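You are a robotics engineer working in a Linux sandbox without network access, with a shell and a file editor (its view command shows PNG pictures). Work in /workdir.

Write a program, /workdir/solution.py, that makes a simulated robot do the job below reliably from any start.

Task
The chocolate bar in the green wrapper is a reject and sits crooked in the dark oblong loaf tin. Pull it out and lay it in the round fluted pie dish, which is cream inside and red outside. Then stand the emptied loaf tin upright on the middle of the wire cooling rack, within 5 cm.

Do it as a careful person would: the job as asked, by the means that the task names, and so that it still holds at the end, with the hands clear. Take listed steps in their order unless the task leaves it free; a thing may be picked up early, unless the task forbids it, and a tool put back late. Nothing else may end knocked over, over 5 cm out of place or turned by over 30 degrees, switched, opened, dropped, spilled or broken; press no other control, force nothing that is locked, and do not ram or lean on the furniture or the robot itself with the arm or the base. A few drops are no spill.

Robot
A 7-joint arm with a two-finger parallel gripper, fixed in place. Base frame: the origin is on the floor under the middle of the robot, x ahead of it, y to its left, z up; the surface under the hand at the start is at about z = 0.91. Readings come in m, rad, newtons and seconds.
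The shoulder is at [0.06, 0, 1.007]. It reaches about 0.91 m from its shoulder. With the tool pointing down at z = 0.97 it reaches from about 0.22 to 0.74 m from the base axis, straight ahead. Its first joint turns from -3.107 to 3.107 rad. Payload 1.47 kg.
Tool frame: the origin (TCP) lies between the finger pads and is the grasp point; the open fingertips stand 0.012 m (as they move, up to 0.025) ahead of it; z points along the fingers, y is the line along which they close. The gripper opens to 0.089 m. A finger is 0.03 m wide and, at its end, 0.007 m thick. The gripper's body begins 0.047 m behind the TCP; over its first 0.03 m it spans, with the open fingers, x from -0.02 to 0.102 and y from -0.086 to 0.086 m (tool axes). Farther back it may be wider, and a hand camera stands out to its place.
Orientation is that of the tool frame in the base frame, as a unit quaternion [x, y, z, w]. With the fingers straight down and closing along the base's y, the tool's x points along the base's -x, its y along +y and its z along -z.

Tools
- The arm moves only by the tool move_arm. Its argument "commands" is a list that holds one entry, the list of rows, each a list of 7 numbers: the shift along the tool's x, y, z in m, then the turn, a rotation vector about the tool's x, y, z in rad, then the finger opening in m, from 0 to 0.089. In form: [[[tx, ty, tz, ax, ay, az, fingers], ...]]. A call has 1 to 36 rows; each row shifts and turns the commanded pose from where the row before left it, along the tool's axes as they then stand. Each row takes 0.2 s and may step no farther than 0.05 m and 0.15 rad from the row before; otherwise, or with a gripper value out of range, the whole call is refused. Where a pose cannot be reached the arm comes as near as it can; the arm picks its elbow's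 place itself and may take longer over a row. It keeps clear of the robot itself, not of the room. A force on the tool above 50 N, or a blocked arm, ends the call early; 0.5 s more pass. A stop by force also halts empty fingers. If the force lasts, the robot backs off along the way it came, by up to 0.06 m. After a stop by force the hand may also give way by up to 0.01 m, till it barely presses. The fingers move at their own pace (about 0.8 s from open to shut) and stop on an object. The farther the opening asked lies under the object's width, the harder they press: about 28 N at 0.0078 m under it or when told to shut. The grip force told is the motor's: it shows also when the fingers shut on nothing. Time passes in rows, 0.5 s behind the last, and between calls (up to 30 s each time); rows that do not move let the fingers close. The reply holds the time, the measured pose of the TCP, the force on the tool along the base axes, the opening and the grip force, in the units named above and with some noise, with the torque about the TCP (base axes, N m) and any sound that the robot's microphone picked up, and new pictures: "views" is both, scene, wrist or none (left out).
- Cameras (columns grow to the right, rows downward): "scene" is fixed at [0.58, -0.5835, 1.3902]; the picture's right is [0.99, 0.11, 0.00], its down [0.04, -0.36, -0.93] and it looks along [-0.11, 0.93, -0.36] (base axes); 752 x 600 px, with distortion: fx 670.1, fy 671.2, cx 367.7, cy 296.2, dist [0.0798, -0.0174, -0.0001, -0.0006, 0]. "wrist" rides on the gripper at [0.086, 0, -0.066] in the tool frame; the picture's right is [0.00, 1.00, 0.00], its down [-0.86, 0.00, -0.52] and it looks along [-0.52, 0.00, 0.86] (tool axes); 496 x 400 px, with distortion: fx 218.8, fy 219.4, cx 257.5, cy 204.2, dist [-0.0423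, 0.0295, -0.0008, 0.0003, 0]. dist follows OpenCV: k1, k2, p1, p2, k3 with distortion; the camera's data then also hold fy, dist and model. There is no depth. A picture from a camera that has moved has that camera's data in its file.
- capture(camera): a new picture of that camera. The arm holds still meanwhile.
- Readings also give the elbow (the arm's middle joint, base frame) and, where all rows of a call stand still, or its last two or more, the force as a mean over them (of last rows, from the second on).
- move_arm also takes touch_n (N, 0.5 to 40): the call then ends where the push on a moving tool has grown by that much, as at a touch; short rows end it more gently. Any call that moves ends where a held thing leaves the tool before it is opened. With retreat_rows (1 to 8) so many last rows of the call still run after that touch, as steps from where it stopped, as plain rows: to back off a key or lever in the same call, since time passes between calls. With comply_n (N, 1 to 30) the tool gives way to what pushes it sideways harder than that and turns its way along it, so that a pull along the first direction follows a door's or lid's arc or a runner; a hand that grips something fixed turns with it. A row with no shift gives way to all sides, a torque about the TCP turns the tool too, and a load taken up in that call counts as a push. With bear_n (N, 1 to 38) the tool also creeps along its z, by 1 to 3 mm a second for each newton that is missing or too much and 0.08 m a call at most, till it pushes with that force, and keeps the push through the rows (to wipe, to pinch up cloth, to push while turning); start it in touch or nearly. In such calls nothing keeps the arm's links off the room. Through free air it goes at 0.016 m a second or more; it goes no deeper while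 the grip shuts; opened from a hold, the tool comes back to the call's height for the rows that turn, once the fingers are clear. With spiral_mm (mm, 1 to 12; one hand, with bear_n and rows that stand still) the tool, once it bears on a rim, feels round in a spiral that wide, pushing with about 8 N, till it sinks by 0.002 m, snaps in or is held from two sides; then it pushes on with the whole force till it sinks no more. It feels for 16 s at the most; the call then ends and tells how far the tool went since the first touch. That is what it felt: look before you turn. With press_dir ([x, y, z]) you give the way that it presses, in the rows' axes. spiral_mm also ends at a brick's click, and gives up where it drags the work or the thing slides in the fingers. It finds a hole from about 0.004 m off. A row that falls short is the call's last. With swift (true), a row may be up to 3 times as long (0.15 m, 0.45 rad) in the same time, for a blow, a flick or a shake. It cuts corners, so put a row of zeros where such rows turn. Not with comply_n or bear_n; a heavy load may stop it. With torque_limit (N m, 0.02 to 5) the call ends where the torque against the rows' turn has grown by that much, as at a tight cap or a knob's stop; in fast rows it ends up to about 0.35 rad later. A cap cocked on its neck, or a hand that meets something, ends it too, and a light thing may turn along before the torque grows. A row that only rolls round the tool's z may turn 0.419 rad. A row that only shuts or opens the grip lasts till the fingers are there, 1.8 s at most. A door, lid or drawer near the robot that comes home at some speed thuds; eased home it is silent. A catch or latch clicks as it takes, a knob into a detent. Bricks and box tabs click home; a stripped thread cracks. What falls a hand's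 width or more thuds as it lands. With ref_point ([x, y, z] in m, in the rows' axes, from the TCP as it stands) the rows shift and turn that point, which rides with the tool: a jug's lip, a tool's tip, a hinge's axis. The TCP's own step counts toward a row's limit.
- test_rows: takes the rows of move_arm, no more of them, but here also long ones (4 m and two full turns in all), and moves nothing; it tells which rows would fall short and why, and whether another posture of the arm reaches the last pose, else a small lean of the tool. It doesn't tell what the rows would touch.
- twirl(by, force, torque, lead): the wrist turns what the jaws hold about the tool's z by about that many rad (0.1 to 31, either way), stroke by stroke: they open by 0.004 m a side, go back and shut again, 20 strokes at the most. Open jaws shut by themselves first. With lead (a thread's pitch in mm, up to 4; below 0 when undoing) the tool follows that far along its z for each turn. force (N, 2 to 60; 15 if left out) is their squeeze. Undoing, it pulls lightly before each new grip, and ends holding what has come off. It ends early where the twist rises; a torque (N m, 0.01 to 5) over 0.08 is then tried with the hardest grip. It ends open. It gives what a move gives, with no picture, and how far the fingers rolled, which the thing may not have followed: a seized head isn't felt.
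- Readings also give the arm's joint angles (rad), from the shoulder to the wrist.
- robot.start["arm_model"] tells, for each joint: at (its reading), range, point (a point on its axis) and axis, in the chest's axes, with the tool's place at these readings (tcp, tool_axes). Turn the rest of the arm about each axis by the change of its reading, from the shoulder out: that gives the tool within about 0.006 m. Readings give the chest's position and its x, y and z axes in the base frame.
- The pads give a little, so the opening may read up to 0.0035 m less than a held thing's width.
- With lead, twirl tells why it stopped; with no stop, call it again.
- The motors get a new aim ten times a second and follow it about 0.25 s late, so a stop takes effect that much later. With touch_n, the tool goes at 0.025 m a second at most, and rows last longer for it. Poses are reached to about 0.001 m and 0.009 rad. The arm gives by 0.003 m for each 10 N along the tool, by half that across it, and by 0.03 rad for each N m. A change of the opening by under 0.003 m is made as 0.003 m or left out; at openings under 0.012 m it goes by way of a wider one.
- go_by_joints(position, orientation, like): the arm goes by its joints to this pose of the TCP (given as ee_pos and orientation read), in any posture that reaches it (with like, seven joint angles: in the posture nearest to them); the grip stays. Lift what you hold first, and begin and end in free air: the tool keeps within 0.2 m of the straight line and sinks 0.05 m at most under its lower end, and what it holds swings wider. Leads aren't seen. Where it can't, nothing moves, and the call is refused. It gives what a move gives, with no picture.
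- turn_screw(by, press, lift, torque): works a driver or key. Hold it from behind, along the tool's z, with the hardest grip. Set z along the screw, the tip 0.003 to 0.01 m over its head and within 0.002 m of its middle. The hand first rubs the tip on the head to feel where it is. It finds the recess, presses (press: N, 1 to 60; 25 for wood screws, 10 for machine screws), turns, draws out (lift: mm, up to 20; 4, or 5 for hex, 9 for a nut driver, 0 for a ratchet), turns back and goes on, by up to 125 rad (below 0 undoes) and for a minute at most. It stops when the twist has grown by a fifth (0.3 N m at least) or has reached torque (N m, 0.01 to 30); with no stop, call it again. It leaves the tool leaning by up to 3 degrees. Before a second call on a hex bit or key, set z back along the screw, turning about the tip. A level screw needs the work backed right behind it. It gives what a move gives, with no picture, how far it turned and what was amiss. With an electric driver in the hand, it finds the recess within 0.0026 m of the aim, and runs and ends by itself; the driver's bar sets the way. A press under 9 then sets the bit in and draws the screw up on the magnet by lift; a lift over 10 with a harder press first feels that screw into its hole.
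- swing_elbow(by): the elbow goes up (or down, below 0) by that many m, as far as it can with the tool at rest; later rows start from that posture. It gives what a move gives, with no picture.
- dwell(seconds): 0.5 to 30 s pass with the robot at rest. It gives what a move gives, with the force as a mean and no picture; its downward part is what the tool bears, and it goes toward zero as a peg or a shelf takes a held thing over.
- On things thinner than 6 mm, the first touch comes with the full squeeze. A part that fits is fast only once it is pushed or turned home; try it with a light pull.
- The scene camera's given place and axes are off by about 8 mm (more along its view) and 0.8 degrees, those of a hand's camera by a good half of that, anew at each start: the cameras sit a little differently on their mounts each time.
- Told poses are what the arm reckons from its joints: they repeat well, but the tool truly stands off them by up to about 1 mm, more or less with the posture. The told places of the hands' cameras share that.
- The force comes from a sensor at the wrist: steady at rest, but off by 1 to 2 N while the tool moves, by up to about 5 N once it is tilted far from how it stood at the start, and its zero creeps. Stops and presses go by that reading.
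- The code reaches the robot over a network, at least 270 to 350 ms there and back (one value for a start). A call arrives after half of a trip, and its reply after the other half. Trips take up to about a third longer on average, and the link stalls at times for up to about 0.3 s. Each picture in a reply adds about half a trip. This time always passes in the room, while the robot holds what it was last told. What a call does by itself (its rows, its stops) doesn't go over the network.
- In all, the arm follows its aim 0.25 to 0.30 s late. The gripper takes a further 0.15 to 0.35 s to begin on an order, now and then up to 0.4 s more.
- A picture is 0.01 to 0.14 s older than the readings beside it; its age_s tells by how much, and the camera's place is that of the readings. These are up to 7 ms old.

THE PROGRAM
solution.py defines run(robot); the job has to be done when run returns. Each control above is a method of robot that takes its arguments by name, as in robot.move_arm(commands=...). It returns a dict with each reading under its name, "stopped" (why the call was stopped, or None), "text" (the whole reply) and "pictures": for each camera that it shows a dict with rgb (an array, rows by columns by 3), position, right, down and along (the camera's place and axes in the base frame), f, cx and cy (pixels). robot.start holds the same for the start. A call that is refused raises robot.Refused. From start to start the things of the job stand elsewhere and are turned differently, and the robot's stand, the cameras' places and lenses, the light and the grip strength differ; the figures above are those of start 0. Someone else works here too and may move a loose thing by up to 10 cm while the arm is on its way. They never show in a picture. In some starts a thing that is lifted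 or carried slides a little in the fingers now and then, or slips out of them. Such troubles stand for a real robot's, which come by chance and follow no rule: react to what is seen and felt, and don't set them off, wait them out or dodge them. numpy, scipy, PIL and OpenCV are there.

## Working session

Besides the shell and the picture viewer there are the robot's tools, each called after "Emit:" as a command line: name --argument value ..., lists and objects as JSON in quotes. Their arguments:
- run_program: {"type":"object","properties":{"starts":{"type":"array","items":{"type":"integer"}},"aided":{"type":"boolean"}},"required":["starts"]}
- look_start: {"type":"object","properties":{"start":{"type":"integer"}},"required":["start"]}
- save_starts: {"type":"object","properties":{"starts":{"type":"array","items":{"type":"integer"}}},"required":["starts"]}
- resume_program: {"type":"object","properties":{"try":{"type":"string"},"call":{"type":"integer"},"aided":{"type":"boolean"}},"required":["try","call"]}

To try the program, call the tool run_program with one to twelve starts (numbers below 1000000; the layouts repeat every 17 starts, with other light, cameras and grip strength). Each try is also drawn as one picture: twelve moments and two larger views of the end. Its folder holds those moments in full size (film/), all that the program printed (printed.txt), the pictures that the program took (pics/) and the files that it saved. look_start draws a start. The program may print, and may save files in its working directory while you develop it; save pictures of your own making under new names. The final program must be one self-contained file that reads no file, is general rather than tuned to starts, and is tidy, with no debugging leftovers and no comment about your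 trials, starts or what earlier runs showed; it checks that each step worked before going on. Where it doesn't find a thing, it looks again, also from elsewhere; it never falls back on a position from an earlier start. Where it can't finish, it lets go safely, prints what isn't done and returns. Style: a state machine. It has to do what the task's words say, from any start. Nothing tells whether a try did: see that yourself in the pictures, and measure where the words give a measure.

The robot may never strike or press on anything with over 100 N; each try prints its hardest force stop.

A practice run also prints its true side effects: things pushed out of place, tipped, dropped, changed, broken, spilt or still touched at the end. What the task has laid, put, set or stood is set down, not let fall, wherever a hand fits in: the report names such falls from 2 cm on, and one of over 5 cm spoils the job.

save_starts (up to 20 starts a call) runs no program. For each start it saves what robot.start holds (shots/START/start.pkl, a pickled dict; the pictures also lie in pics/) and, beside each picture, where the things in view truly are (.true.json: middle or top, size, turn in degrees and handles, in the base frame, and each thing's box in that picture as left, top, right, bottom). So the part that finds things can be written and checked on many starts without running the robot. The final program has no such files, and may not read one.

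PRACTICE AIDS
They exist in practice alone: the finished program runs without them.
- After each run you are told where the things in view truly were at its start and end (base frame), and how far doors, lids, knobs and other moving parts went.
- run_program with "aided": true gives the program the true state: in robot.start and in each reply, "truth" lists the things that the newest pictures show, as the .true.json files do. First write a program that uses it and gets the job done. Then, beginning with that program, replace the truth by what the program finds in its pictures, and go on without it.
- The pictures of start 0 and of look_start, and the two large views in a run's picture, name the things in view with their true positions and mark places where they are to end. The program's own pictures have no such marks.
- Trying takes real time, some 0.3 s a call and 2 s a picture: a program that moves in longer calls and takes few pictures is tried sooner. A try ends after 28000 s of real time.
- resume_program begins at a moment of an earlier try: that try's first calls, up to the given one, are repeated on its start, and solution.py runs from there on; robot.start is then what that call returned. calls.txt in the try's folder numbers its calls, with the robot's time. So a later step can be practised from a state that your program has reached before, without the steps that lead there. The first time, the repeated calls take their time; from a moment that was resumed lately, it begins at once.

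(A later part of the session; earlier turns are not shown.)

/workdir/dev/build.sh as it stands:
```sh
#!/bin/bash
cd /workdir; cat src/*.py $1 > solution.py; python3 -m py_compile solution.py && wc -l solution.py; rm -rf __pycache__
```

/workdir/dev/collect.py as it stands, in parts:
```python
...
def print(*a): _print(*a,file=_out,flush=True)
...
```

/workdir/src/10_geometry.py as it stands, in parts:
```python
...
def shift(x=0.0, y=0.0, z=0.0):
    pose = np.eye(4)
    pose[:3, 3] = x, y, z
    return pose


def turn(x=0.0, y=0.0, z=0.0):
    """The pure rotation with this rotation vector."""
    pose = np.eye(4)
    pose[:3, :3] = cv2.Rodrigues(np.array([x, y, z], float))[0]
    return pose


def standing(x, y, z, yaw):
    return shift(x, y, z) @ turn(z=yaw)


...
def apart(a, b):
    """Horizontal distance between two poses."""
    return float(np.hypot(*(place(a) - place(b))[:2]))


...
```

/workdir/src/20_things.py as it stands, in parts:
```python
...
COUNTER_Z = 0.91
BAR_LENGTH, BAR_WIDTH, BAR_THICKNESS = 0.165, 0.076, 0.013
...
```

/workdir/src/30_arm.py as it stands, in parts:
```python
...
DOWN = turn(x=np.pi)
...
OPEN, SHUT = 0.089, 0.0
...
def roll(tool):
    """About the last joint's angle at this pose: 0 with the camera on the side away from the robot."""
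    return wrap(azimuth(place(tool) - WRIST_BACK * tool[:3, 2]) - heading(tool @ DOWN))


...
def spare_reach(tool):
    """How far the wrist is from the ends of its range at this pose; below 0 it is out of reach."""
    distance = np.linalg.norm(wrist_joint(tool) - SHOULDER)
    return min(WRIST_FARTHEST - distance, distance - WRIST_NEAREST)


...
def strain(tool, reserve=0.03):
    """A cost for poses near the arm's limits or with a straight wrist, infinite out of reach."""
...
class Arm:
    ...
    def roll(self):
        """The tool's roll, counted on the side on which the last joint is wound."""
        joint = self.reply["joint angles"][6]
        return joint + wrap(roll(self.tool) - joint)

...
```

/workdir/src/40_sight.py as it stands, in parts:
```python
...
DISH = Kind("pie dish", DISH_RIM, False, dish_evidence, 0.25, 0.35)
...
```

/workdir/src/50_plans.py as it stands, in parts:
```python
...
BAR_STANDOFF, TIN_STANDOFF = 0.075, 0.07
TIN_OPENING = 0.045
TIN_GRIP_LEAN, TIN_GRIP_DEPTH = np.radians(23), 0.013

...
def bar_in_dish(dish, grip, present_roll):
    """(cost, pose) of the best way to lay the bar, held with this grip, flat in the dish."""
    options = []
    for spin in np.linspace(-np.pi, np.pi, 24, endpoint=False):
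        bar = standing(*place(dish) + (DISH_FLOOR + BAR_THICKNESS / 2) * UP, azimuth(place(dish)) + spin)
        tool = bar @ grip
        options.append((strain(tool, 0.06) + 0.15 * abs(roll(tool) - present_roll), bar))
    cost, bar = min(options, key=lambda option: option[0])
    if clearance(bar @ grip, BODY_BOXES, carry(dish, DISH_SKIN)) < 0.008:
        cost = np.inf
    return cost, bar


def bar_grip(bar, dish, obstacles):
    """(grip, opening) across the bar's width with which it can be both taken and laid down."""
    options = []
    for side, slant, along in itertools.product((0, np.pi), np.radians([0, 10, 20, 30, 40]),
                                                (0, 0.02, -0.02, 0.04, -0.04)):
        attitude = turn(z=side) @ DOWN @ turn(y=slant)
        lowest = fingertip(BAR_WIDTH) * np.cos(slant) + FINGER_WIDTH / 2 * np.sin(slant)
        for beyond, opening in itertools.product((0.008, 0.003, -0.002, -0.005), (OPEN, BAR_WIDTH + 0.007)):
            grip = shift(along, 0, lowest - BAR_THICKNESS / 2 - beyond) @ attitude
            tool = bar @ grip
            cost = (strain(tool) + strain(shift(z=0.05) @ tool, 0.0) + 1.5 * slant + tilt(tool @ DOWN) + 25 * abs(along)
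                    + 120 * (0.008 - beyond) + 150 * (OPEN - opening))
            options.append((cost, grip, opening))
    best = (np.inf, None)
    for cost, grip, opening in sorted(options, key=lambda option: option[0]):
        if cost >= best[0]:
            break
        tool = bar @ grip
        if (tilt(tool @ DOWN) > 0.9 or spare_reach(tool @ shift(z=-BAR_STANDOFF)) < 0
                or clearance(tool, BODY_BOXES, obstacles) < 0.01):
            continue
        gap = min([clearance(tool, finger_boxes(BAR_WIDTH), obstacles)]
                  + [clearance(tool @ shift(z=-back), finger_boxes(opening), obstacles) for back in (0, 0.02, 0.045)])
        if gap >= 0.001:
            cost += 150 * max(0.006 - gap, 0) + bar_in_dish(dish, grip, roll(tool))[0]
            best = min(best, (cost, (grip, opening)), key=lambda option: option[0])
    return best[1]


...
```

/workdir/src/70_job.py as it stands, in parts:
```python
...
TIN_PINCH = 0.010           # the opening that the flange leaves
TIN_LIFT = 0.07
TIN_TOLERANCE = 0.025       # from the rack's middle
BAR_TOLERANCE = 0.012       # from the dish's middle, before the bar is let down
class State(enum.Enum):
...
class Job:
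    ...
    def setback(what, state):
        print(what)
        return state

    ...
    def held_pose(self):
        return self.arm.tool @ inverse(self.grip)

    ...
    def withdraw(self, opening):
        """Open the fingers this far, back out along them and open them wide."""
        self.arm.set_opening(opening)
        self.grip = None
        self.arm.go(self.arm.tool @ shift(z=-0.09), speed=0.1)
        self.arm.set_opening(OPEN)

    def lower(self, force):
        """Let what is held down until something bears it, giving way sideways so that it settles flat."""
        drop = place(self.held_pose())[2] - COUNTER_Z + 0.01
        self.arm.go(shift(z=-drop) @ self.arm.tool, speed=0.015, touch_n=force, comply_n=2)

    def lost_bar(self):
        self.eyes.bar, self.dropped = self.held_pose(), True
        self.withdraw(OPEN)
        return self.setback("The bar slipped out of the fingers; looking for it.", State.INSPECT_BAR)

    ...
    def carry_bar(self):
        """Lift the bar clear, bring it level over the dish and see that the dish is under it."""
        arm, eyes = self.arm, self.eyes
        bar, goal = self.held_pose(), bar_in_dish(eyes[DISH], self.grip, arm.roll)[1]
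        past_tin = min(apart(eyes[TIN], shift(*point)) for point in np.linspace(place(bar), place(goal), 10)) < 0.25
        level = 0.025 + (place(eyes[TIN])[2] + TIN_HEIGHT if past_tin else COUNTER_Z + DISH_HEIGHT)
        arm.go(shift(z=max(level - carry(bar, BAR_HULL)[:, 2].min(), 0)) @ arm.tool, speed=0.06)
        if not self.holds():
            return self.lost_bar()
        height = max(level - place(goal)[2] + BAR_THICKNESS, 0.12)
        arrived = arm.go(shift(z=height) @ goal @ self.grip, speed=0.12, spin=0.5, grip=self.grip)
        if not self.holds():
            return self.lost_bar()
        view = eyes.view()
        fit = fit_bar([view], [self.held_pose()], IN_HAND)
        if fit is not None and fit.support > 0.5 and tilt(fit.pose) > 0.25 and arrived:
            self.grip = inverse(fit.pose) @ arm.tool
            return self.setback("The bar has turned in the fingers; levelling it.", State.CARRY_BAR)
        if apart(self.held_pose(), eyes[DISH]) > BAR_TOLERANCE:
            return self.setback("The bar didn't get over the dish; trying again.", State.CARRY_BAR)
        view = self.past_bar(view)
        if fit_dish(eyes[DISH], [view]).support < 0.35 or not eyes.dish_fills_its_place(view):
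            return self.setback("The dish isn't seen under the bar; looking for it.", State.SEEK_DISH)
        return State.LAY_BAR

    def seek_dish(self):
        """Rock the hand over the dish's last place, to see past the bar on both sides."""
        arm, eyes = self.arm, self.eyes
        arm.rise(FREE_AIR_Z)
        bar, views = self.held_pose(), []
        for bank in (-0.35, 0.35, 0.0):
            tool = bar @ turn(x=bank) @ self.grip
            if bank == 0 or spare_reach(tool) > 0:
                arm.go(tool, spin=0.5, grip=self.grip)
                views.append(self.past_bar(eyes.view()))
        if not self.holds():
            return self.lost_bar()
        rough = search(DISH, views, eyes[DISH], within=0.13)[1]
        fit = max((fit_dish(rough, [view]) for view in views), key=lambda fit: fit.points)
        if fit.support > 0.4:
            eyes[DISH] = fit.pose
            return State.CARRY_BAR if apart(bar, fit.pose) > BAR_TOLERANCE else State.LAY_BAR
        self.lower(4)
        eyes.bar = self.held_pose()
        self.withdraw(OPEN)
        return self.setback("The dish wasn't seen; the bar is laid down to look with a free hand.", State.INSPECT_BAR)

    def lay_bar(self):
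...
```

Emit:
run_program --starts '[171,184,192,179,182,174,178,172]'

```text
start 171: the program ran to its end; ended at 199 s after 104 calls; force stops 0; side effects: none; picture: runs/016_start171/film.png
truly, at the start (base frame, m): chocolate bar middle [0.591, 0.525, 0.919], turned -137.0 degrees; pie dish top [0.678, 0.216, 0.917], turned -176.0 degrees; loaf tin middle [0.37, 0.056, 0.945], turned -97.0 degrees; rack top [0.575, -0.308, 0.928], turned -89.0 degrees; cooker oven dial middle [0.298, 0.442, 0.857], turned to 0.0 degrees (shut 0.0, open 260.0); pie dish middle [0.678, 0.216, 0.932], turned -176.0 degrees; cooker front right knob middle [0.298, 0.573, 0.857], turned to 180.0 degrees (shut 180.0, open 0.0); cooker-side drawer middle [0.455, 0.18, 0.771], slid to 0.0 (shut 0.0, open 0.38)
truly, at the end (base frame, m): chocolate bar middle [0.68, 0.217, 0.924], turned -160.0 degrees; pie dish top [0.678, 0.216, 0.917], turned -176.0 degrees; loaf tin middle [0.37, 0.056, 0.945], turned -97.0 degrees; rack top [0.575, -0.308, 0.928], turned -89.0 degrees; pie dish middle [0.678, 0.216, 0.932], turned -176.0 degrees; cooker-side drawer middle [0.455, 0.18, 0.771], slid to 0.0 (shut 0.0, open 0.38)
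truly, parts that move: cooker oven dial turns from 0 (shut) to 260 (open) degrees: 0 at the start, 0 to 0 on the way, 0 at the end; cooker front right knob turns from 180 (shut) to 0 (open) degrees: 180 at the start, 180 to 180 on the way, 180 at the end; cooker-side drawer slides from 0 (shut) to 380 (open) mm: 0 at the start, 0 to 0 on the way, 0 at the end; corner drawer slides from 0 (shut) to 380 (open) mm: 0 at the start, 0 to 0 on the way, 0 at the end; cooker back right knob turns from 180 (shut) to 0 (open) degrees: 180 at the start, 180 to 180 on the way, 180 at the end; cooker back left knob turns from 180 (shut) to 0 (open) degrees: 180 at the start, 180 to 180 on the way, 180 at the end
STRESS result 0.0000
The dish isn't seen under the bar; looking for it.
STRESS result 0.0025
The dish isn't seen under the bar; looking for it.
STRESS result 0.0020
The dish isn't seen under the bar; looking for it.
The dish wasn't seen; the bar is laid down to look with a free hand.
STRESS result 0.0014
Not done: the chocolate bar isn't known to lie in the pie dish.
Not done: the loaf tin isn't known to stand on the middle of the rack.

start 184: the program ran to its end; ended at 203 s after 103 calls; force stops 0; side effects: none; picture: runs/016_start184/film.png
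truly, at the start (base frame, m): chocolate bar middle [0.305, 0.416, 0.964], turned -45.0 degrees; pie dish top [0.174, 0.646, 0.917], turned -132.0 degrees; loaf tin middle [0.29, 0.431, 0.945], turned 45.0 degrees; rack top [0.486, 0.271, 0.928], turned 51.0 degrees; pie dish middle [0.174, 0.646, 0.932], turned -132.0 degrees; cooling rack middle [0.486, 0.271, 0.919], turned 51.0 degrees
truly, at the end (base frame, m): chocolate bar middle [0.173, 0.647, 0.924], turned -85.0 degrees; pie dish top [0.174, 0.646, 0.917], turned -132.0 degrees; loaf tin middle [0.29, 0.431, 0.945], turned 45.0 degrees; rack top [0.486, 0.271, 0.928], turned 51.0 degrees; pie dish middle [0.174, 0.646, 0.932], turned -132.0 degrees
truly, parts that move: corner drawer slides from 0 (shut) to 380 (open) mm: 0 at the start, 0 to 0 on the way, 0 at the end; cooker oven dial turns from 0 (shut) to 260 (open) degrees: 0 at the start, 0 to 0 on the way, 0 at the end; cooker front right knob turns from 180 (shut) to 0 (open) degrees: 180 at the start, 180 to 180 on the way, 180 at the end
STRESS result 0.0000
The dish isn't seen under the bar; looking for it.
The dish wasn't seen; the bar is laid down to look with a free hand.
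STRESS result 0.0007
The dish isn't seen under the bar; looking for it.
STRESS result 0.0011
The dish isn't seen under the bar; looking for it.
STRESS result 0.0019
Not done: the chocolate bar isn't known to lie in the pie dish.
Not done: the loaf tin isn't known to stand on the middle of the rack.

start 192: the program ran to its end; ended at 205 s after 101 calls; force stops 0; side effects: none; picture: runs/016_start192/film.png
truly, at the start (base frame, m): chocolate bar middle [0.452, -0.411, 0.964], turned -135.0 degrees; pie dish top [0.608, -0.185, 0.917], turned -122.0 degrees; loaf tin middle [0.467, -0.396, 0.945], turned -45.0 degrees; pie dish middle [0.608, -0.185, 0.932], turned -122.0 degrees
truly, at the end (base frame, m): chocolate bar middle [0.609, -0.185, 0.924], turned -139.0 degrees; pie dish top [0.608, -0.185, 0.917], turned -122.0 degrees; loaf tin middle [0.466, -0.396, 0.945], turned -45.0 degrees; rack top [0.253, -0.557, 0.928], turned 134.0 degrees; pie dish middle [0.608, -0.185, 0.932], turned -122.0 degrees; cooker-side drawer middle [0.591, -0.266, 0.771], slid to 0.0 (shut 0.0, open 0.38)
truly, parts that move: cooker-side drawer slides from 0 (shut) to 380 (open) mm: 0 at the start, 0 to 0 on the way, 0 at the end; cooker oven dial turns from 0 (shut) to 260 (open) degrees: 0 at the start, 0 to 0 on the way, 0 at the end; cooker front right knob turns from 180 (shut) to 0 (open) degrees: 180 at the start, 180 to 180 on the way, 180 at the end
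STRESS result 0.0000
The dish isn't seen under the bar; looking for it.
The dish wasn't seen; the bar is laid down to look with a free hand.
STRESS result 0.0007
The dish isn't seen under the bar; looking for it.
STRESS result 0.0014
The dish isn't seen under the bar; looking for it.
STRESS result 0.0013
Not done: the chocolate bar isn't known to lie in the pie dish.
Not done: the loaf tin isn't known to stand on the middle of the rack.

start 179: the program ran to its end; ended at 226 s after 120 calls; force stops 0; side effects: none; picture: runs/016_start179/film.png
truly, at the start (base frame, m): chocolate bar middle [0.34, 0.381, 0.964], turned -45.0 degrees; pie dish top [0.248, 0.644, 0.917], turned 50.0 degrees; loaf tin middle [0.325, 0.396, 0.945], turned 45.0 degrees; rack top [0.573, 0.233, 0.928], turned -45.0 degrees; pie dish middle [0.248, 0.644, 0.932], turned 50.0 degrees
truly, at the end (base frame, m): chocolate bar middle [0.249, 0.688, 0.939], turned -105.0 degrees; pie dish top [0.248, 0.644, 0.917], turned 50.0 degrees; loaf tin middle [0.325, 0.396, 0.945], turned 45.0 degrees; pie dish middle [0.248, 0.644, 0.932], turned 50.0 degrees; cooker-side drawer middle [0.195, 0.52, 0.771], slid to 0.0 (shut 0.0, open 0.38); cooker oven dial middle [-0.102, 0.594, 0.857], turned to 0.0 degrees (shut 0.0, open 260.0)
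truly, parts that move: corner drawer slides from 0 (shut) to 380 (open) mm: 0 at the start, 0 to 0 on the way, 0 at the end; cooker-side drawer slides from 0 (shut) to 380 (open) mm: 0 at the start, 0 to 0 on the way, 0 at the end; cooker oven dial turns from 0 (shut) to 260 (open) degrees: 0 at the start, 0 to 0 on the way, 0 at the end
STRESS result 0.0000
The dish isn't seen under the bar; looking for it.
The dish wasn't seen; the bar is laid down to look with a free hand.
STRESS result 0.0003
The dish isn't seen under the bar; looking for it.
STRESS result 0.0010
The bar didn't get over the dish; trying again.
The bar didn't get over the dish; trying again.
The bar didn't get over the dish; trying again.
The bar didn't get over the dish; trying again.
The bar didn't get over the dish; trying again.
The bar didn't get over the dish; trying again.
The bar didn't get over the dish; trying again.
The bar didn't get over the dish; trying again.
The bar didn't get over the dish; trying again.
The bar didn't get over the dish; trying again.
The bar didn't get over the dish; trying again.
Not done: the chocolate bar isn't known to lie in the pie dish.
Not done: the loaf tin isn't known to stand on the middle of the rack.

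start 182: the program ran to its end; ended at 151 s after 91 calls; force stops 0; side effects: none; picture: runs/016_start182/film.png
truly, at the start (base frame, m): chocolate bar middle [0.317, 0.412, 0.964], turned 145.0 degrees; pie dish top [0.188, 0.586, 0.917], turned -130.0 degrees; loaf tin middle [0.334, 0.4, 0.945], turned -125.0 degrees; rack top [0.62, 0.226, 0.928], turned -47.0 degrees; pie dish middle [0.188, 0.586, 0.932], turned -130.0 degrees
truly, at the end (base frame, m): chocolate bar middle [0.182, 0.649, 0.942], turned -152.0 degrees; pie dish top [0.188, 0.586, 0.917], turned -130.0 degrees; loaf tin middle [0.334, 0.4, 0.945], turned -125.0 degrees; rack top [0.62, 0.226, 0.928], turned -47.0 degrees; pie dish middle [0.188, 0.586, 0.932], turned -130.0 degrees; cooker front right knob middle [-0.195, 0.687, 0.857], turned to 180.0 degrees (shut 180.0, open 0.0)
truly, parts that move: corner drawer slides from 0 (shut) to 380 (open) mm: 0 at the start, 0 to 0 on the way, 0 at the end; cooker oven dial turns from 0 (shut) to 260 (open) degrees: 0 at the start, 0 to 0 on the way, 0 at the end; cooker front right knob turns from 180 (shut) to 0 (open) degrees: 180 at the start, 180 to 180 on the way, 180 at the end
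STRESS result 0.0000
The dish isn't seen under the bar; looking for it.
STRESS result 0.0022
The bar didn't get over the dish; trying again.
The bar didn't get over the dish; trying again.
The bar didn't get over the dish; trying again.
The bar didn't get over the dish; trying again.
The bar didn't get over the dish; trying again.
The bar didn't get over the dish; trying again.
The bar didn't get over the dish; trying again.
The bar didn't get over the dish; trying again.
The bar didn't get over the dish; trying again.
The bar didn't get over the dish; trying again.
The bar didn't get over the dish; trying again.
The bar didn't get over the dish; trying again.
The bar didn't get over the dish; trying again.
Not done: the chocolate bar isn't known to lie in the pie dish.
Not done: the loaf tin isn't known to stand on the middle of the rack.

start 174: the program ran to its end; ended at 136 s after 74 calls; force stops 0; side effects: none; picture: runs/016_start174/film.png
truly, at the start (base frame, m): chocolate bar middle [0.45, 0.234, 0.964], turned -54.0 degrees; pie dish top [0.23, 0.593, 0.917], turned 146.0 degrees; loaf tin middle [0.438, 0.251, 0.945], turned 36.0 degrees; rack top [0.776, 0.105, 0.928], turned -39.0 degrees
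truly, at the end (base frame, m): chocolate bar middle [0.23, 0.592, 0.924], turned -31.0 degrees; pie dish top [0.23, 0.593, 0.917], turned 146.0 degrees; loaf tin middle [0.438, 0.251, 0.945], turned 36.0 degrees; rack top [0.776, 0.105, 0.928], turned -39.0 degrees; pie dish middle [0.23, 0.593, 0.932], turned 146.0 degrees; cooker-side drawer middle [0.23, 0.485, 0.771], slid to 0.0 (shut 0.0, open 0.38)
truly, parts that move: corner drawer slides from 0 (shut) to 380 (open) mm: 0 at the start, 0 to 0 on the way, 0 at the end; cooker oven dial turns from 0 (shut) to 260 (open) degrees: 0 at the start, 0 to 0 on the way, 0 at the end; cooker-side drawer slides from 0 (shut) to 380 (open) mm: 0 at the start, 0 to 0 on the way, 0 at the end
STRESS result 0.0000
The dish isn't seen under the bar; looking for it.
STRESS result 0.0009
The dish isn't seen under the bar; looking for it.
STRESS result 0.0016
The dish isn't seen under the bar; looking for it.
STRESS result 0.0018
Not done: the chocolate bar isn't known to lie in the pie dish.
Not done: the loaf tin isn't known to stand on the middle of the rack.

start 178: the program ran to its end; ended at 141 s after 78 calls; force stops 0; side effects: none; picture: runs/016_start178/film.png
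truly, at the start (base frame, m): chocolate bar middle [0.465, -0.022, 0.964], turned -90.0 degrees; pie dish top [0.51, 0.258, 0.917], turned 0.0 degrees; loaf tin middle [0.467, 0.0, 0.945], turned 0.0 degrees; rack top [0.429, -0.239, 0.928], turned -1.0 degrees; cooling rack middle [0.429, -0.239, 0.919], turned -1.0 degrees
truly, at the end (base frame, m): chocolate bar middle [0.509, 0.265, 0.924], turned -75.0 degrees; pie dish top [0.51, 0.258, 0.917], turned 0.0 degrees; loaf tin middle [0.467, 0.0, 0.945], turned 0.0 degrees; rack top [0.429, -0.239, 0.928], turned -1.0 degrees; pie dish middle [0.51, 0.258, 0.932], turned 0.0 degrees; cooker-side drawer middle [0.455, 0.18, 0.771], slid to 0.0 (shut 0.0, open 0.38); cooker oven dial middle [0.298, 0.442, 0.857], turned to 0.0 degrees (shut 0.0, open 260.0)
truly, parts that move: cooker-side drawer slides from 0 (shut) to 380 (open) mm: 0 at the start, 0 to 0 on the way, 0 at the end; cooker oven dial turns from 0 (shut) to 260 (open) degrees: 0 at the start, 0 to 0 on the way, 0 at the end
STRESS result 0.0000
The dish isn't seen under the bar; looking for it.
STRESS result 0.0016
The dish isn't seen under the bar; looking for it.
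STRESS result 0.0016
The dish isn't seen under the bar; looking for it.
STRESS result 0.0043
Not done: the chocolate bar isn't known to lie in the pie dish.
Not done: the loaf tin isn't known to stand on the middle of the rack.

start 172: the program ran to its end; ended at 149 s after 80 calls; force stops 0; side effects: none; picture: runs/016_start172/film.png
truly, at the start (base frame, m): chocolate bar middle [0.352, 0.568, 0.964], turned -132.0 degrees; pie dish top [0.081, 0.528, 0.917], turned 46.0 degrees; loaf tin middle [0.367, 0.584, 0.945], turned -42.0 degrees; rack top [0.635, 0.236, 0.928], turned 134.0 degrees; pie dish middle [0.081, 0.528, 0.933], turned 46.0 degrees
truly, at the end (base frame, m): chocolate bar middle [0.081, 0.53, 0.924], turned -138.0 degrees; pie dish top [0.082, 0.527, 0.917], turned 46.0 degrees; loaf tin middle [0.367, 0.584, 0.945], turned -42.0 degrees; pie dish middle [0.082, 0.527, 0.933], turned 46.0 degrees; cooker oven dial middle [-0.102, 0.594, 0.857], turned to 0.0 degrees (shut 0.0, open 260.0); cooker-side drawer middle [0.195, 0.52, 0.771], slid to 0.0 (shut 0.0, open 0.38); cooker front right knob middle [-0.195, 0.687, 0.857], turned to 180.0 degrees (shut 180.0, open 0.0)
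truly, parts that move: cooker-side drawer slides from 0 (shut) to 380 (open) mm: 0 at the start, 0 to 0 on the way, 0 at the end; cooker oven dial turns from 0 (shut) to 260 (open) degrees: 0 at the start, 0 to 0 on the way, 0 at the end; corner drawer slides from 0 (shut) to 380 (open) mm: 0 at the start, 0 to 0 on the way, 0 at the end; cooker front right knob turns from 180 (shut) to 0 (open) degrees: 180 at the start, 180 to 180 on the way, 180 at the end; cooker back right knob turns from 180 (shut) to 0 (open) degrees: 180 at the start, 180 to 180 on the way, 180 at the end
STRESS result 0.0000
The dish isn't seen under the bar; looking for it.
STRESS result 0.0016
The dish isn't seen under the bar; looking for it.
STRESS result 0.0018
The dish isn't seen under the bar; looking for it.
STRESS result 0.0017
Not done: the chocolate bar isn't known to lie in the pie dish.
Not done: the loaf tin isn't known to stand on the middle of the rack.
```

```bash
cd /workdir && grep -n -A22 "STRESS dish" runs/016_start182/out.txt | tail -26 | cut -c1-220; grep -A14 "STRESS dish" runs/016_start179/out.txt | tail -15 | cut -c1-220; for s in 171 184 192 179 182 174 178 172; do echo $s; awk '/^==/{s=$2} /STRESS dish/{print} s=="SEEK_DISH" && /search|fit_dish/{print}' runs/016_start$s/out.txt; done
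```

```text
80-    fit_dish 0.81 (0.1897 0.5843 0.9100 h0.0 t0.0) 
81-    share 0.000
--
83:STRESS dish [-0.0022  0.0956  0.    ]
84-== CARRY_BAR
85-  go True [-0. -0.  0.  0. -0.  0.]  t85.9 j[ 1.    0.51  0.54  1.19 -0.25  1.51 -1.69] F[0.2, 0.1, -1.2] w0.0756 
86-  go False [ -14.   33.   -1.   -4.   -3. -206.]  t88.2 j[ 1.28  0.96  0.48  0.39 -0.4   1.83 -2.07] F[0.1, -0.1, -1.3] w0.0756 
87-  pic 18 wrist
88-    fit_bar 0.95 (0.1862 0.6443 1.0463 h-157.3 t7.6) 
89-== CARRY_BAR
90-  go True [ 0. -0.  1. -0. -0. -2.]  t90.8 j[ 1.28  0.96  0.48  0.39 -0.4   1.83 -2.07] F[0.2, 0.0, -1.2] w0.0756 
91-  go False [ -14.   32.   -2.   -2.   -3. -188.]  t92.0 j[ 1.28  0.96  0.47  0.4  -0.4   1.83 -2.09] F[0.2, 0.0, -1.0] w0.0756 
92-  pic 19 wrist
93-    fit_bar 0.86 (0.1863 0.6449 1.0402 h-156.3 t1.3) 
94-== CARRY_BAR
95-  go True [-0. -0.  0. -2. -0. -2.]  t94.6 j[ 1.28  0.96  0.47  0.39 -0.39  1.83 -2.09] F[0.1, 0.0, -1.1] w0.0756 
96-  go False [ -14.   31.   -3.   -2.   -3. -178.]  t95.9 j[ 1.28  0.95  0.45  0.42 -0.38  1.81 -2.1 ] F[0.1, 0.1, -1.0] w0.0756 
97-  pic 20 wrist
98-    fit_bar 0.85 (0.1857 0.6458 1.0387 h-155.7 t1.2) 
99-== CARRY_BAR
100-  go True [-0. -0.  0.  0.  0. -0.]  t98.5 j[ 1.29  0.96  0.45  0.39 -0.38  1.83 -2.1 ] F[0.2, 0.0, -1.3] w0.0756 
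101-  go False [ -15.   30.   -4.   -4.   -3. -166.]  t99.8 j[ 1.29  0.94  0.41  0.43 -0.34  1.81 -2.12] F[0.3, 0.2, -1.2] w0.0756 
102-  pic 21 wrist
103-    fit_bar 0.95 (0.1846 0.6466 1.0437 h-155.0 t8.1) 
104-== CARRY_BAR
105-  go True [ 0.  0.  0.  0. -0. -0.]  t102.4 j[ 1.3   0.96  0.4   0.4  -0.34  1.82 -2.12] F[0.2, 0.0, -1.1] w0.0756 
STRESS dish [0.0041 0.0648 0.    ]
== CARRY_BAR
  go True [-0.  0. -0. -1.  2. -0.]  t164.3 j[ 1.26  0.6   0.04  1.04 -0.02  1.33  0.01] F[0.1, 0.1, -0.9] w0.0756 
  go False [ 26.  -5.   4.  -2.  -4. -11.]  t166.3 j[ 1.29  0.97  0.03  0.4  -0.02  1.59  0.  ] F[0.0, -0.1, -0.7] w0.0756 
  pic 27 wrist
    fit_bar 0.79 (0.2492 0.6826 1.0421 h74.3 t0.7) 
== CARRY_BAR
  go True [-0. -0. -0. -0. -0.  0.]  t169.0 j[ 1.29  0.97  0.03  0.4  -0.02  1.59  0.  ] F[-0.1, 0.1, -0.8] w0.0756 
  go False [ 25.  -4.   4.  -2.  -7. -11.]  t170.3 j[ 1.3   0.95  0.02  0.43 -0.02  1.57  0.  ] F[0.0, 0.1, -1.0] w0.0756 
  pic 28 wrist
    fit_bar 0.79 (0.2489 0.6836 1.0417 h74.3 t1.0) 
== CARRY_BAR
  go True [ 0. -0. -0.  0.  0.  0.]  t173.0 j[ 1.3   0.95  0.02  0.43 -0.02  1.57  0.  ] F[0.0, 0.1, -0.8] w0.0756 
  go False [ 24.  -4.   3.  -2.  -9. -11.]  t174.3 j[ 1.3   0.97  0.02  0.4  -0.02  1.58  0.  ] F[-0.1, -0.1, -0.8] w0.0756 
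  pic 29 wrist
171
STRESS dish [0.0251 0.0601 0.    ]
   search pie dish 3 0.33 (0.6800 0.2150 0.9100 h0.0 t0.0)
    fit_dish 1.00 (0.6793 0.2152 0.9100 h0.0 t0.0) 
    fit_dish 0.95 (0.6782 0.2178 0.9100 h0.0 t0.0) 
    fit_dish 1.00 (0.6790 0.2163 0.9100 h0.0 t0.0) 
STRESS dish [-0.0445 -0.072   0.    ]
   search pie dish 3 0.49 (0.6800 0.2150 0.9100 h0.0 t0.0)
    fit_dish 0.93 (0.6771 0.2145 0.9100 h0.0 t0.0) 
    fit_dish 0.81 (0.6783 0.2169 0.9100 h0.0 t0.0) 
    fit_dish 0.87 (0.6778 0.2157 0.9100 h0.0 t0.0) 
STRESS dish [ 0.0796 -0.0369  0.    ]
   search pie dish 1 0.19 (0.7750 0.1850 0.9100 h0.0 t0.0)
    fit_dish 0.00 (0.7750 0.1850 0.9100 h0.0 t0.0) 
184
STRESS dish [0.0124 0.0527 0.    ]
   search pie dish 2 0.16 (0.1100 0.8000 0.9100 h0.0 t0.0)
    fit_dish 0.00 (0.1100 0.8000 0.9100 h0.0 t0.0) 
    fit_dish 0.12 (0.1259 0.8022 0.9100 h0.0 t0.0) 
STRESS dish [ 0.0315 -0.0448  0.    ]
   search pie dish 3 0.37 (0.1750 0.6450 0.9100 h0.0 t0.0)
    fit_dish 0.79 (0.1747 0.6451 0.9100 h0.0 t0.0) 
    fit_dish 0.84 (0.1740 0.6453 0.9100 h0.0 t0.0) 
    fit_dish 0.74 (0.1745 0.6454 0.9100 h0.0 t0.0) 
STRESS dish [-0.0969  0.0156  0.    ]
   search pie dish 2 0.31 (0.1800 0.6500 0.9100 h0.0 t0.0)
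    fit_dish 0.00 (0.1800 0.6500 0.9100 h0.0 t0.0) 
    fit_dish 1.00 (0.1727 0.6471 0.9100 h0.0 t0.0) 
192
STRESS dish [-0.0251 -0.0651  0.    ]
   search pie dish 2 0.15 (0.6450 -0.2750 0.9100 h0.0 t0.0)
    fit_dish 0.00 (0.6450 -0.2750 0.9100 h0.0 t0.0) 
    fit_dish 0.00 (0.6450 -0.2750 0.9100 h0.0 t0.0) 
STRESS dish [-0.0595 -0.0224  0.    ]
   search pie dish 2 0.18 (0.6050 -0.1900 0.9100 h0.0 t0.0)
    fit_dish 0.84 (0.6072 -0.1867 0.9100 h0.0 t0.0) 
    fit_dish 0.90 (0.6051 -0.1876 0.9100 h0.0 t0.0) 
STRESS dish [-0.0245 -0.071   0.    ]
   search pie dish 2 0.23 (0.6050 -0.1850 0.9100 h0.0 t0.0)
    fit_dish 0.83 (0.6083 -0.1846 0.9100 h0.0 t0.0) 
    fit_dish 0.66 (0.6041 -0.1875 0.9100 h0.0 t0.0) 
179
STRESS dish [0.0049 0.0598 0.    ]
   search pie dish 1 0.14 (0.2900 0.7000 0.9100 h0.0 t0.0)
    fit_dish 0.00 (0.2900 0.7000 0.9100 h0.0 t0.0) 
STRESS dish [-0.0741  0.0322  0.    ]
   search pie dish 1 0.32 (0.2500 0.6450 0.9100 h0.0 t0.0)
    fit_dish 0.92 (0.2468 0.6449 0.9100 h0.0 t0.0) 
STRESS dish [0.0041 0.0648 0.    ]
182
STRESS dish [0.053 0.007 0.   ]
   search pie dish 2 0.26 (0.1900 0.5850 0.9100 h0.0 t0.0)
    fit_dish 0.96 (0.1900 0.5860 0.9100 h0.0 t0.0) 
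    fit_dish 0.89 (0.1911 0.5847 0.9100 h0.0 t0.0) 
STRESS dish [-0.0022  0.0956  0.    ]
174
STRESS dish [ 0.0549 -0.0049  0.    ]
   search pie dish 2 0.22 (0.2400 0.5700 0.9100 h0.0 t0.0)
    fit_dish 0.72 (0.2287 0.5942 0.9100 h0.0 t0.0) 
    fit_dish 0.00 (0.2400 0.5700 0.9100 h0.0 t0.0) 
STRESS dish [-0.0704 -0.0079  0.    ]
   search pie dish 2 0.19 (0.2350 0.5900 0.9100 h0.0 t0.0)
    fit_dish 0.80 (0.2296 0.5935 0.9100 h0.0 t0.0) 
    fit_dish 0.96 (0.2279 0.5939 0.9100 h0.0 t0.0) 
STRESS dish [-0.0075 -0.0744  0.    ]
   search pie dish 2 0.18 (0.2400 0.5900 0.9100 h0.0 t0.0)
    fit_dish 0.00 (0.2400 0.5900 0.9100 h0.0 t0.0) 
    fit_dish 0.82 (0.2303 0.5920 0.9100 h0.0 t0.0) 
178
STRESS dish [ 0.0218 -0.0916  0.    ]
   search pie dish 3 0.23 (0.5100 0.2500 0.9100 h0.0 t0.0)
    fit_dish 0.90 (0.5117 0.2576 0.9100 h0.0 t0.0) 
    fit_dish 1.00 (0.5093 0.2576 0.9100 h0.0 t0.0) 
    fit_dish 0.00 (0.5100 0.2500 0.9100 h0.0 t0.0) 
STRESS dish [-0.0513 -0.0084  0.    ]
   search pie dish 3 0.29 (0.5100 0.2550 0.9100 h0.0 t0.0)
    fit_dish 0.88 (0.5094 0.2588 0.9100 h0.0 t0.0) 
    fit_dish 0.93 (0.5068 0.2592 0.9100 h0.0 t0.0) 
    fit_dish 0.93 (0.5089 0.2590 0.9100 h0.0 t0.0) 
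STRESS dish [0.0132 0.0988 0.    ]
   search pie dish 2 0.19 (0.5100 0.2600 0.9100 h0.0 t0.0)
    fit_dish 0.94 (0.5096 0.2579 0.9100 h0.0 t0.0) 
    fit_dish 0.86 (0.5096 0.2623 0.9100 h0.0 t0.0) 
172
STRESS dish [-0.058  0.072  0.   ]
   search pie dish 3 0.43 (0.0900 0.5300 0.9100 h0.0 t0.0)
    fit_dish 1.00 (0.0828 0.5269 0.9100 h0.0 t0.0) 
    fit_dish 0.98 (0.0829 0.5297 0.9100 h0.0 t0.0) 
    fit_dish 0.99 (0.0829 0.5300 0.9100 h0.0 t0.0) 
STRESS dish [ 0.028  -0.0471  0.    ]
   search pie dish 3 0.20 (0.0900 0.5300 0.9100 h0.0 t0.0)
    fit_dish 0.91 (0.0834 0.5280 0.9100 h0.0 t0.0) 
    fit_dish 1.00 (0.0838 0.5316 0.9100 h0.0 t0.0) 
    fit_dish 0.89 (0.0840 0.5288 0.9100 h0.0 t0.0) 
STRESS dish [-0.0917  0.0273  0.    ]
   search pie dish 3 0.50 (0.0900 0.5300 0.9100 h0.0 t0.0)
    fit_dish 1.00 (0.0832 0.5287 0.9100 h0.0 t0.0) 
    fit_dish 0.91 (0.0830 0.5298 0.9100 h0.0 t0.0) 
    fit_dish 1.00 (0.0831 0.5300 0.9100 h0.0 t0.0) 
```

```bash
cd /workdir && grep -l "bar slipped" runs/00[789]*/printed.txt runs/011*/printed.txt runs/015*/printed.txt runs/016*/printed.txt; for r in 009_start163 009_start164 011_start178; do echo $r; awk '/^==/{s=$2; if(s=="CARRY_BAR"||s=="LAY_BAR")print} (s=="CARRY_BAR"||s=="LAY_BAR") && /go|STRESS/{print} s=="INSPECT_BAR" && /fit_bar/{print}' runs/$r/out.txt | cut -c1-170; done
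```

```text
runs/009_start163/printed.txt
runs/009_start164/printed.txt
runs/011_start172/printed.txt
runs/011_start173/printed.txt
runs/011_start174/printed.txt
runs/011_start175/printed.txt
runs/011_start176/printed.txt
runs/011_start177/printed.txt
runs/011_start178/printed.txt
runs/015_start171/printed.txt
009_start163
    fit_bar 0.92 (0.2097 0.3358 0.9638 h38.7 t37.2) 
== CARRY_BAR
  go False [-10.  -0. -35.  -4.   5.   1.]  t60.3 j[ 1.03 -0.14  0.04  2.    0.13  1.55  0.37] F[-0.2, -0.1, 0.1] w0.0648 stopped in row 8: the held thing left the tool; 
  go True [ 0. -0.  1.  0.  0. -0.]  t66.0 j[ 1.   -0.04  0.03  1.64  0.12  1.81  0.37] F[-0.4, -0.4, 0.5] w0.0888 
    fit_bar 0.89 (0.2112 0.3360 0.9643 h38.9 t36.2) 
== CARRY_BAR
  go True [ 0. -0.  1. -2. -1.  2.]  t101.9 j[ 1.03 -0.15  0.04  1.92  0.12  1.64  0.38] F[-0.4, -0.4, -1.0] w0.0756 
  go True [-0. -0. -0. -2.  0.  3.]  t106.3 j[ 1.11  0.37  0.13  1.44 -0.17  1.    0.37] F[0.3, 0.3, -1.3] w0.0756 
== LAY_BAR
  go True [-0. -0. -1. -2.  0.  3.]  t109.8 j[ 1.1   0.39  0.13  1.58 -0.19  0.85  0.4 ] F[0.3, 0.5, -1.3] w0.0756 
  go False [-11.   1.  30.   2.   1.  -1.] 4 t115.2 j[ 1.11  0.44  0.12  1.66 -0.22  0.73  0.43] F[0.3, 0.0, 0.5] w0.0756 stopped in row 20: the force on the tool changed
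  go True [ 0.  0.  1.  0. -0. -0.]  t120.0 j[ 1.1   0.27  0.15  1.65 -0.18  0.9   0.41] F[0.5, 0.5, -0.1] w0.0888 
    fit_bar 0.97 (0.3069 0.6112 0.9226 h52.4 t5.4) 
    fit_bar 0.92 (0.3071 0.6112 0.9212 h52.5 t0.0) 
    fit_bar 0.97 (0.3068 0.6108 0.9227 h52.4 t6.1) 
    fit_bar 0.97 (0.3073 0.6112 0.9216 h52.5 t0.0) 
009_start164
    fit_bar 0.93 (0.3523 0.3492 0.9615 h-41.9 t35.0) 
== CARRY_BAR
  go False [ 1. -0. -0. -5. -4. -4.]  t64.6 j[ 1.24  0.01 -0.06  1.86 -0.59  1.51  2.02] F[0.8, 0.1, -0.7] w0.0603 stopped in row 12: the held thing left the tool; the co
  go True [-0. -0. -0. -0.  0.  0.]  t70.2 j[ 1.29  0.09  0.01  1.56 -0.57  1.76  2.  ] F[1.0, -0.1, -0.6] w0.0888 
    fit_bar 0.94 (0.3522 0.3489 0.9615 h138.2 t34.7) 
== CARRY_BAR
  go True [-0. -0. -0. -0.  0.  0.]  t105.7 j[ 1.14  0.01  0.04  1.85 -0.58  1.51  2.01] F[1.0, 0.1, -1.5] w0.0756 
  go True [-0.  0.  0. -5.  0. -4.]  t110.1 j[ 1.26  0.51  0.09  1.12 -0.05  1.5   1.86] F[0.2, -0.4, -0.8] w0.0756 
== LAY_BAR
  go True [-0.  0.  0. -1. -1.  7.]  t113.5 j[ 1.25  0.5   0.09  1.31 -0.05  1.33  1.85] F[-0.1, -0.2, -0.8] w0.0756 
  go False [ 0.  0. 32.  2.  1. -0.] 4 t118.9 j[ 1.25  0.52  0.09  1.44 -0.05  1.19  1.86] F[0.1, -0.2, 0.5] w0.0756 stopped in row 20: the force on the tool changed by a
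  go True [-0. -0. -0. -2. -1.  0.]  t123.8 j[ 1.25  0.5   0.1   1.2  -0.05  1.44  1.85] F[-0.2, 0.0, 0.4] w0.0883 
    fit_bar 0.99 (0.2154 0.5946 0.9210 h-28.6 t4.7) 
    fit_bar 0.96 (0.2159 0.5947 0.9192 h-28.4 t0.0) 
    fit_bar 0.96 (0.2153 0.5943 0.9202 h151.4 t5.9) 
    fit_bar 0.96 (0.2153 0.5940 0.9189 h151.5 t0.0) 
011_start178
    fit_bar 0.93 (0.4654 -0.0204 0.9633 h90.2 t34.3) 
== CARRY_BAR
  go False [ 22.   0. -32.   3.   1.  -5.]  t56.7 j[ 0.07 -0.16  0.18  2.14 -0.55  1.36  2.  ] F[-0.6, 0.0, -0.4] w0.0647 stopped in row 7: the held thing left the tool; 
  go True [-1. -0.  0. -0. -0. -0.]  t61.9 j[ 0.12 -0.13  0.26  1.9  -0.51  1.61  1.99] F[-0.1, -0.1, -0.3] w0.0884 
    fit_bar 0.92 (0.4625 -0.0207 0.9634 h90.5 t34.1) 
== CARRY_BAR
  go False [ 24.   1. -37.   1.   4.   2.]  t94.7 j[-0.05 -0.18  0.29  2.18 -0.54  1.32  1.98] F[-0.1, 0.0, -0.3] w0.0116 stopped in row 6: the held thing left the tool; 
  go True [ 0. -1.  0. -2. -1.  2.]  t99.9 j[ 0.   -0.16  0.36  1.94 -0.5   1.57  1.97] F[0.1, -0.1, -0.5] w0.0887 
    fit_bar 0.87 (0.4622 -0.0203 0.9632 h90.3 t33.9) 
== CARRY_BAR
  go True [-1.  0.  0. -0.  0.  1.]  t133.2 j[-0.04 -0.21  0.29  2.09 -0.53  1.43  1.93] F[0.1, -0.1, -1.2] w0.0757 
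  go False [ -8.  -2.   1.   1. -14.  -7.]  t136.9 j[ 0.1   0.07  0.4   1.73 -0.14  1.41  1.88] F[0.1, 0.0, 0.3] w0.0 stopped in row 13: the held thing left the tool; the
STRESS dropped at [0.5007 0.2003 1.0485]
  go True [ 1. -0.  1.  0. -0.  0.]  t146.1 j[ 0.14  0.14  0.41  1.39 -0.16  1.69  1.9 ] F[0.0, 0.0, -0.3] w0.0887 
    fit_bar 0.94 (0.5018 0.1779 0.9457 h97.0 t20.3) 
== CARRY_BAR
  go False [ -0.  -4. -45.  -3.  -3.   0.]  t182.1 j[ 0.24  0.07  0.14  1.85  0.01  1.3  -1.31] F[-0.5, 0.1, -0.1] w0.0499 stopped in row 7: the held thing left the tool;
  go True [ 0.  0.  0.  0. -0. -0.]  t187.3 j[ 0.24  0.1   0.14  1.56  0.01  1.57 -1.3 ] F[-0.2, 0.3, 0.0] w0.0887 
    fit_bar 0.96 (0.5008 0.1766 0.9457 h98.6 t19.8) 
== CARRY_BAR
  go True [-0. -1. -1.  1.  1. -0.]  t223.4 j[ 0.23  0.08  0.14  1.72  0.02  1.45 -1.32] F[0.6, -0.3, -1.1] w0.0757 
  go True [-1.  0.  0. -0.  7.  3.]  t226.0 j[ 0.24  0.01  0.16  1.85  0.35  1.16 -1.29] F[-0.1, 0.4, -0.6] w0.0757 
== LAY_BAR
  go True [ 0. -0.  0.  4. -1. -3.]  t229.1 j[ 0.24  0.04  0.16  1.98  0.38  1.   -1.35] F[0.1, 0.2, -0.7] w0.0757 
  go False [-11.  -0.  29.   0.  -0.  -0.] 4 t234.3 j[ 0.24  0.1   0.17  2.07  0.41  0.87 -1.4 ] F[0.4, 0.2, 0.1] w0.0757 stopped in row 20: the force on the tool changed
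  go True [ 0. -0.  0.  0. -0. -0.]  t238.8 j[ 0.2  -0.01  0.13  1.95  0.38  1.11 -1.38] F[0.1, 0.2, 0.4] w0.0887 
    fit_bar 0.95 (0.5121 0.2596 0.9207 h89.2 t4.7) 
    fit_bar 0.92 (0.5119 0.2594 0.9198 h89.1 t0.0) 
    fit_bar 0.96 (0.5123 0.2594 0.9206 h89.2 t4.6) 
    fit_bar 0.93 (0.5121 0.2593 0.9198 h89.2 t0.0) 
```

```bash
cd /workdir && python3 - <<'E'
def sub(f,a,b,n=1):
    s=open(f).read(); assert s.count(a)>=1,(f,a); open(f,'w').write(s.replace(a,b,n))
sub('src/70_job.py','''            return self.setback("The bar didn't get over the dish; trying again.", State.CARRY_BAR)
''','''            return self.lay_bar_aside("The bar can't be brought over the dish with this grip")
''')
sub('src/70_job.py','''        if fit.support > 0.4:
            eyes[DISH] = fit.pose
            return State.CARRY_BAR if apart(bar, fit.pose) > BAR_TOLERANCE else State.LAY_BAR
        self.lower(4)
        eyes.bar = self.held_pose()
        self.withdraw(OPEN)
        return self.setback("The dish wasn't seen; the bar is laid down to look with a free hand.", State.INSPECT_BAR)
''','''        if fit.support < 0.4:
            return self.lay_bar_aside("The dish can't be seen past the bar")
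        eyes[DISH] = fit.pose
        return State.CARRY_BAR if apart(bar, fit.pose) > BAR_TOLERANCE else State.LAY_BAR
''')
sub('src/70_job.py','''    def lost_bar(self):''','''    def lay_bar_aside(self, why):
        self.lower(4)
        self.eyes.bar = self.held_pose()
        self.withdraw(OPEN)
        return self.setback(f"{why}; laying it down to look again.", State.INSPECT_BAR)

    def lost_bar(self):''')
sub('src/70_job.py','''BAR_THICKNESS, 0.12)''','''BAR_THICKNESS, BAR_LIFT)''')
sub('src/50_plans.py','''TIN_OPENING = 0.045
''','''BAR_LIFT, TIN_LIFT = 0.12, 0.07
TIN_OPENING = 0.045
''')
sub('src/70_job.py','''TIN_LIFT = 0.07
''','')
sub('src/50_plans.py','''        options.append((strain(tool, 0.06) + 0.15 * abs(roll(tool) - present_roll), bar))
''','''        shortfall = max(-spare_reach(shift(z=BAR_LIFT) @ tool), 0)
        options.append((strain(tool, 0.06) + 100 * shortfall + 0.15 * abs(roll(tool) - present_roll), bar))
''')
sub('src/50_plans.py','''        for beyond, opening in itertools.product((0.008, 0.003, -0.002, -0.005), (OPEN, BAR_WIDTH + 0.007)):
            grip = shift(along, 0, lowest - BAR_THICKNESS / 2 - beyond) @ attitude
''','''        for overlap, opening in itertools.product((0.008, 0.003, -0.002, -0.005), (OPEN, BAR_WIDTH + 0.007)):
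            grip = shift(along, 0, lowest - BAR_THICKNESS / 2 - overlap) @ attitude
''')
sub('src/50_plans.py','120 * (0.008 - beyond)','120 * (0.008 - overlap)')
E
cat > dev/p1.py <<'E'
exec(open('/workdir/dev/lib2.py').read())
# reach model against the observed limits
for j,p,sl in (('182',(0.1858,0.6799),0),('179',(0.2521,0.7088),0.349)):
    dish=standing(*p,COUNTER_Z,0)
    for side in (0,np.pi):
        grip=shift(0,0,-0.004)@turn(z=side)@DOWN@turn(y=sl)
        c,b=bar_in_dish(dish,grip,0.0); t=b@grip
        print(j,side,'%.2f'%c,'spare floor %.3f above %.3f'%(spare_reach(t),spare_reach(shift(z=.12)@t)))
E
python3 dev/p1.py
```

```text
182 0 4.95 spare floor 0.002 above -0.038
182 3.141592653589793 4.95 spare floor 0.002 above -0.038
179 0 0.25 spare floor 0.047 above 0.012
179 3.141592653589793 0.25 spare floor 0.047 above 0.012
```

```bash
cd /workdir && dev/build.sh "dev/shim.py dev/stress2.py"
```

```text
1366 solution.py
```

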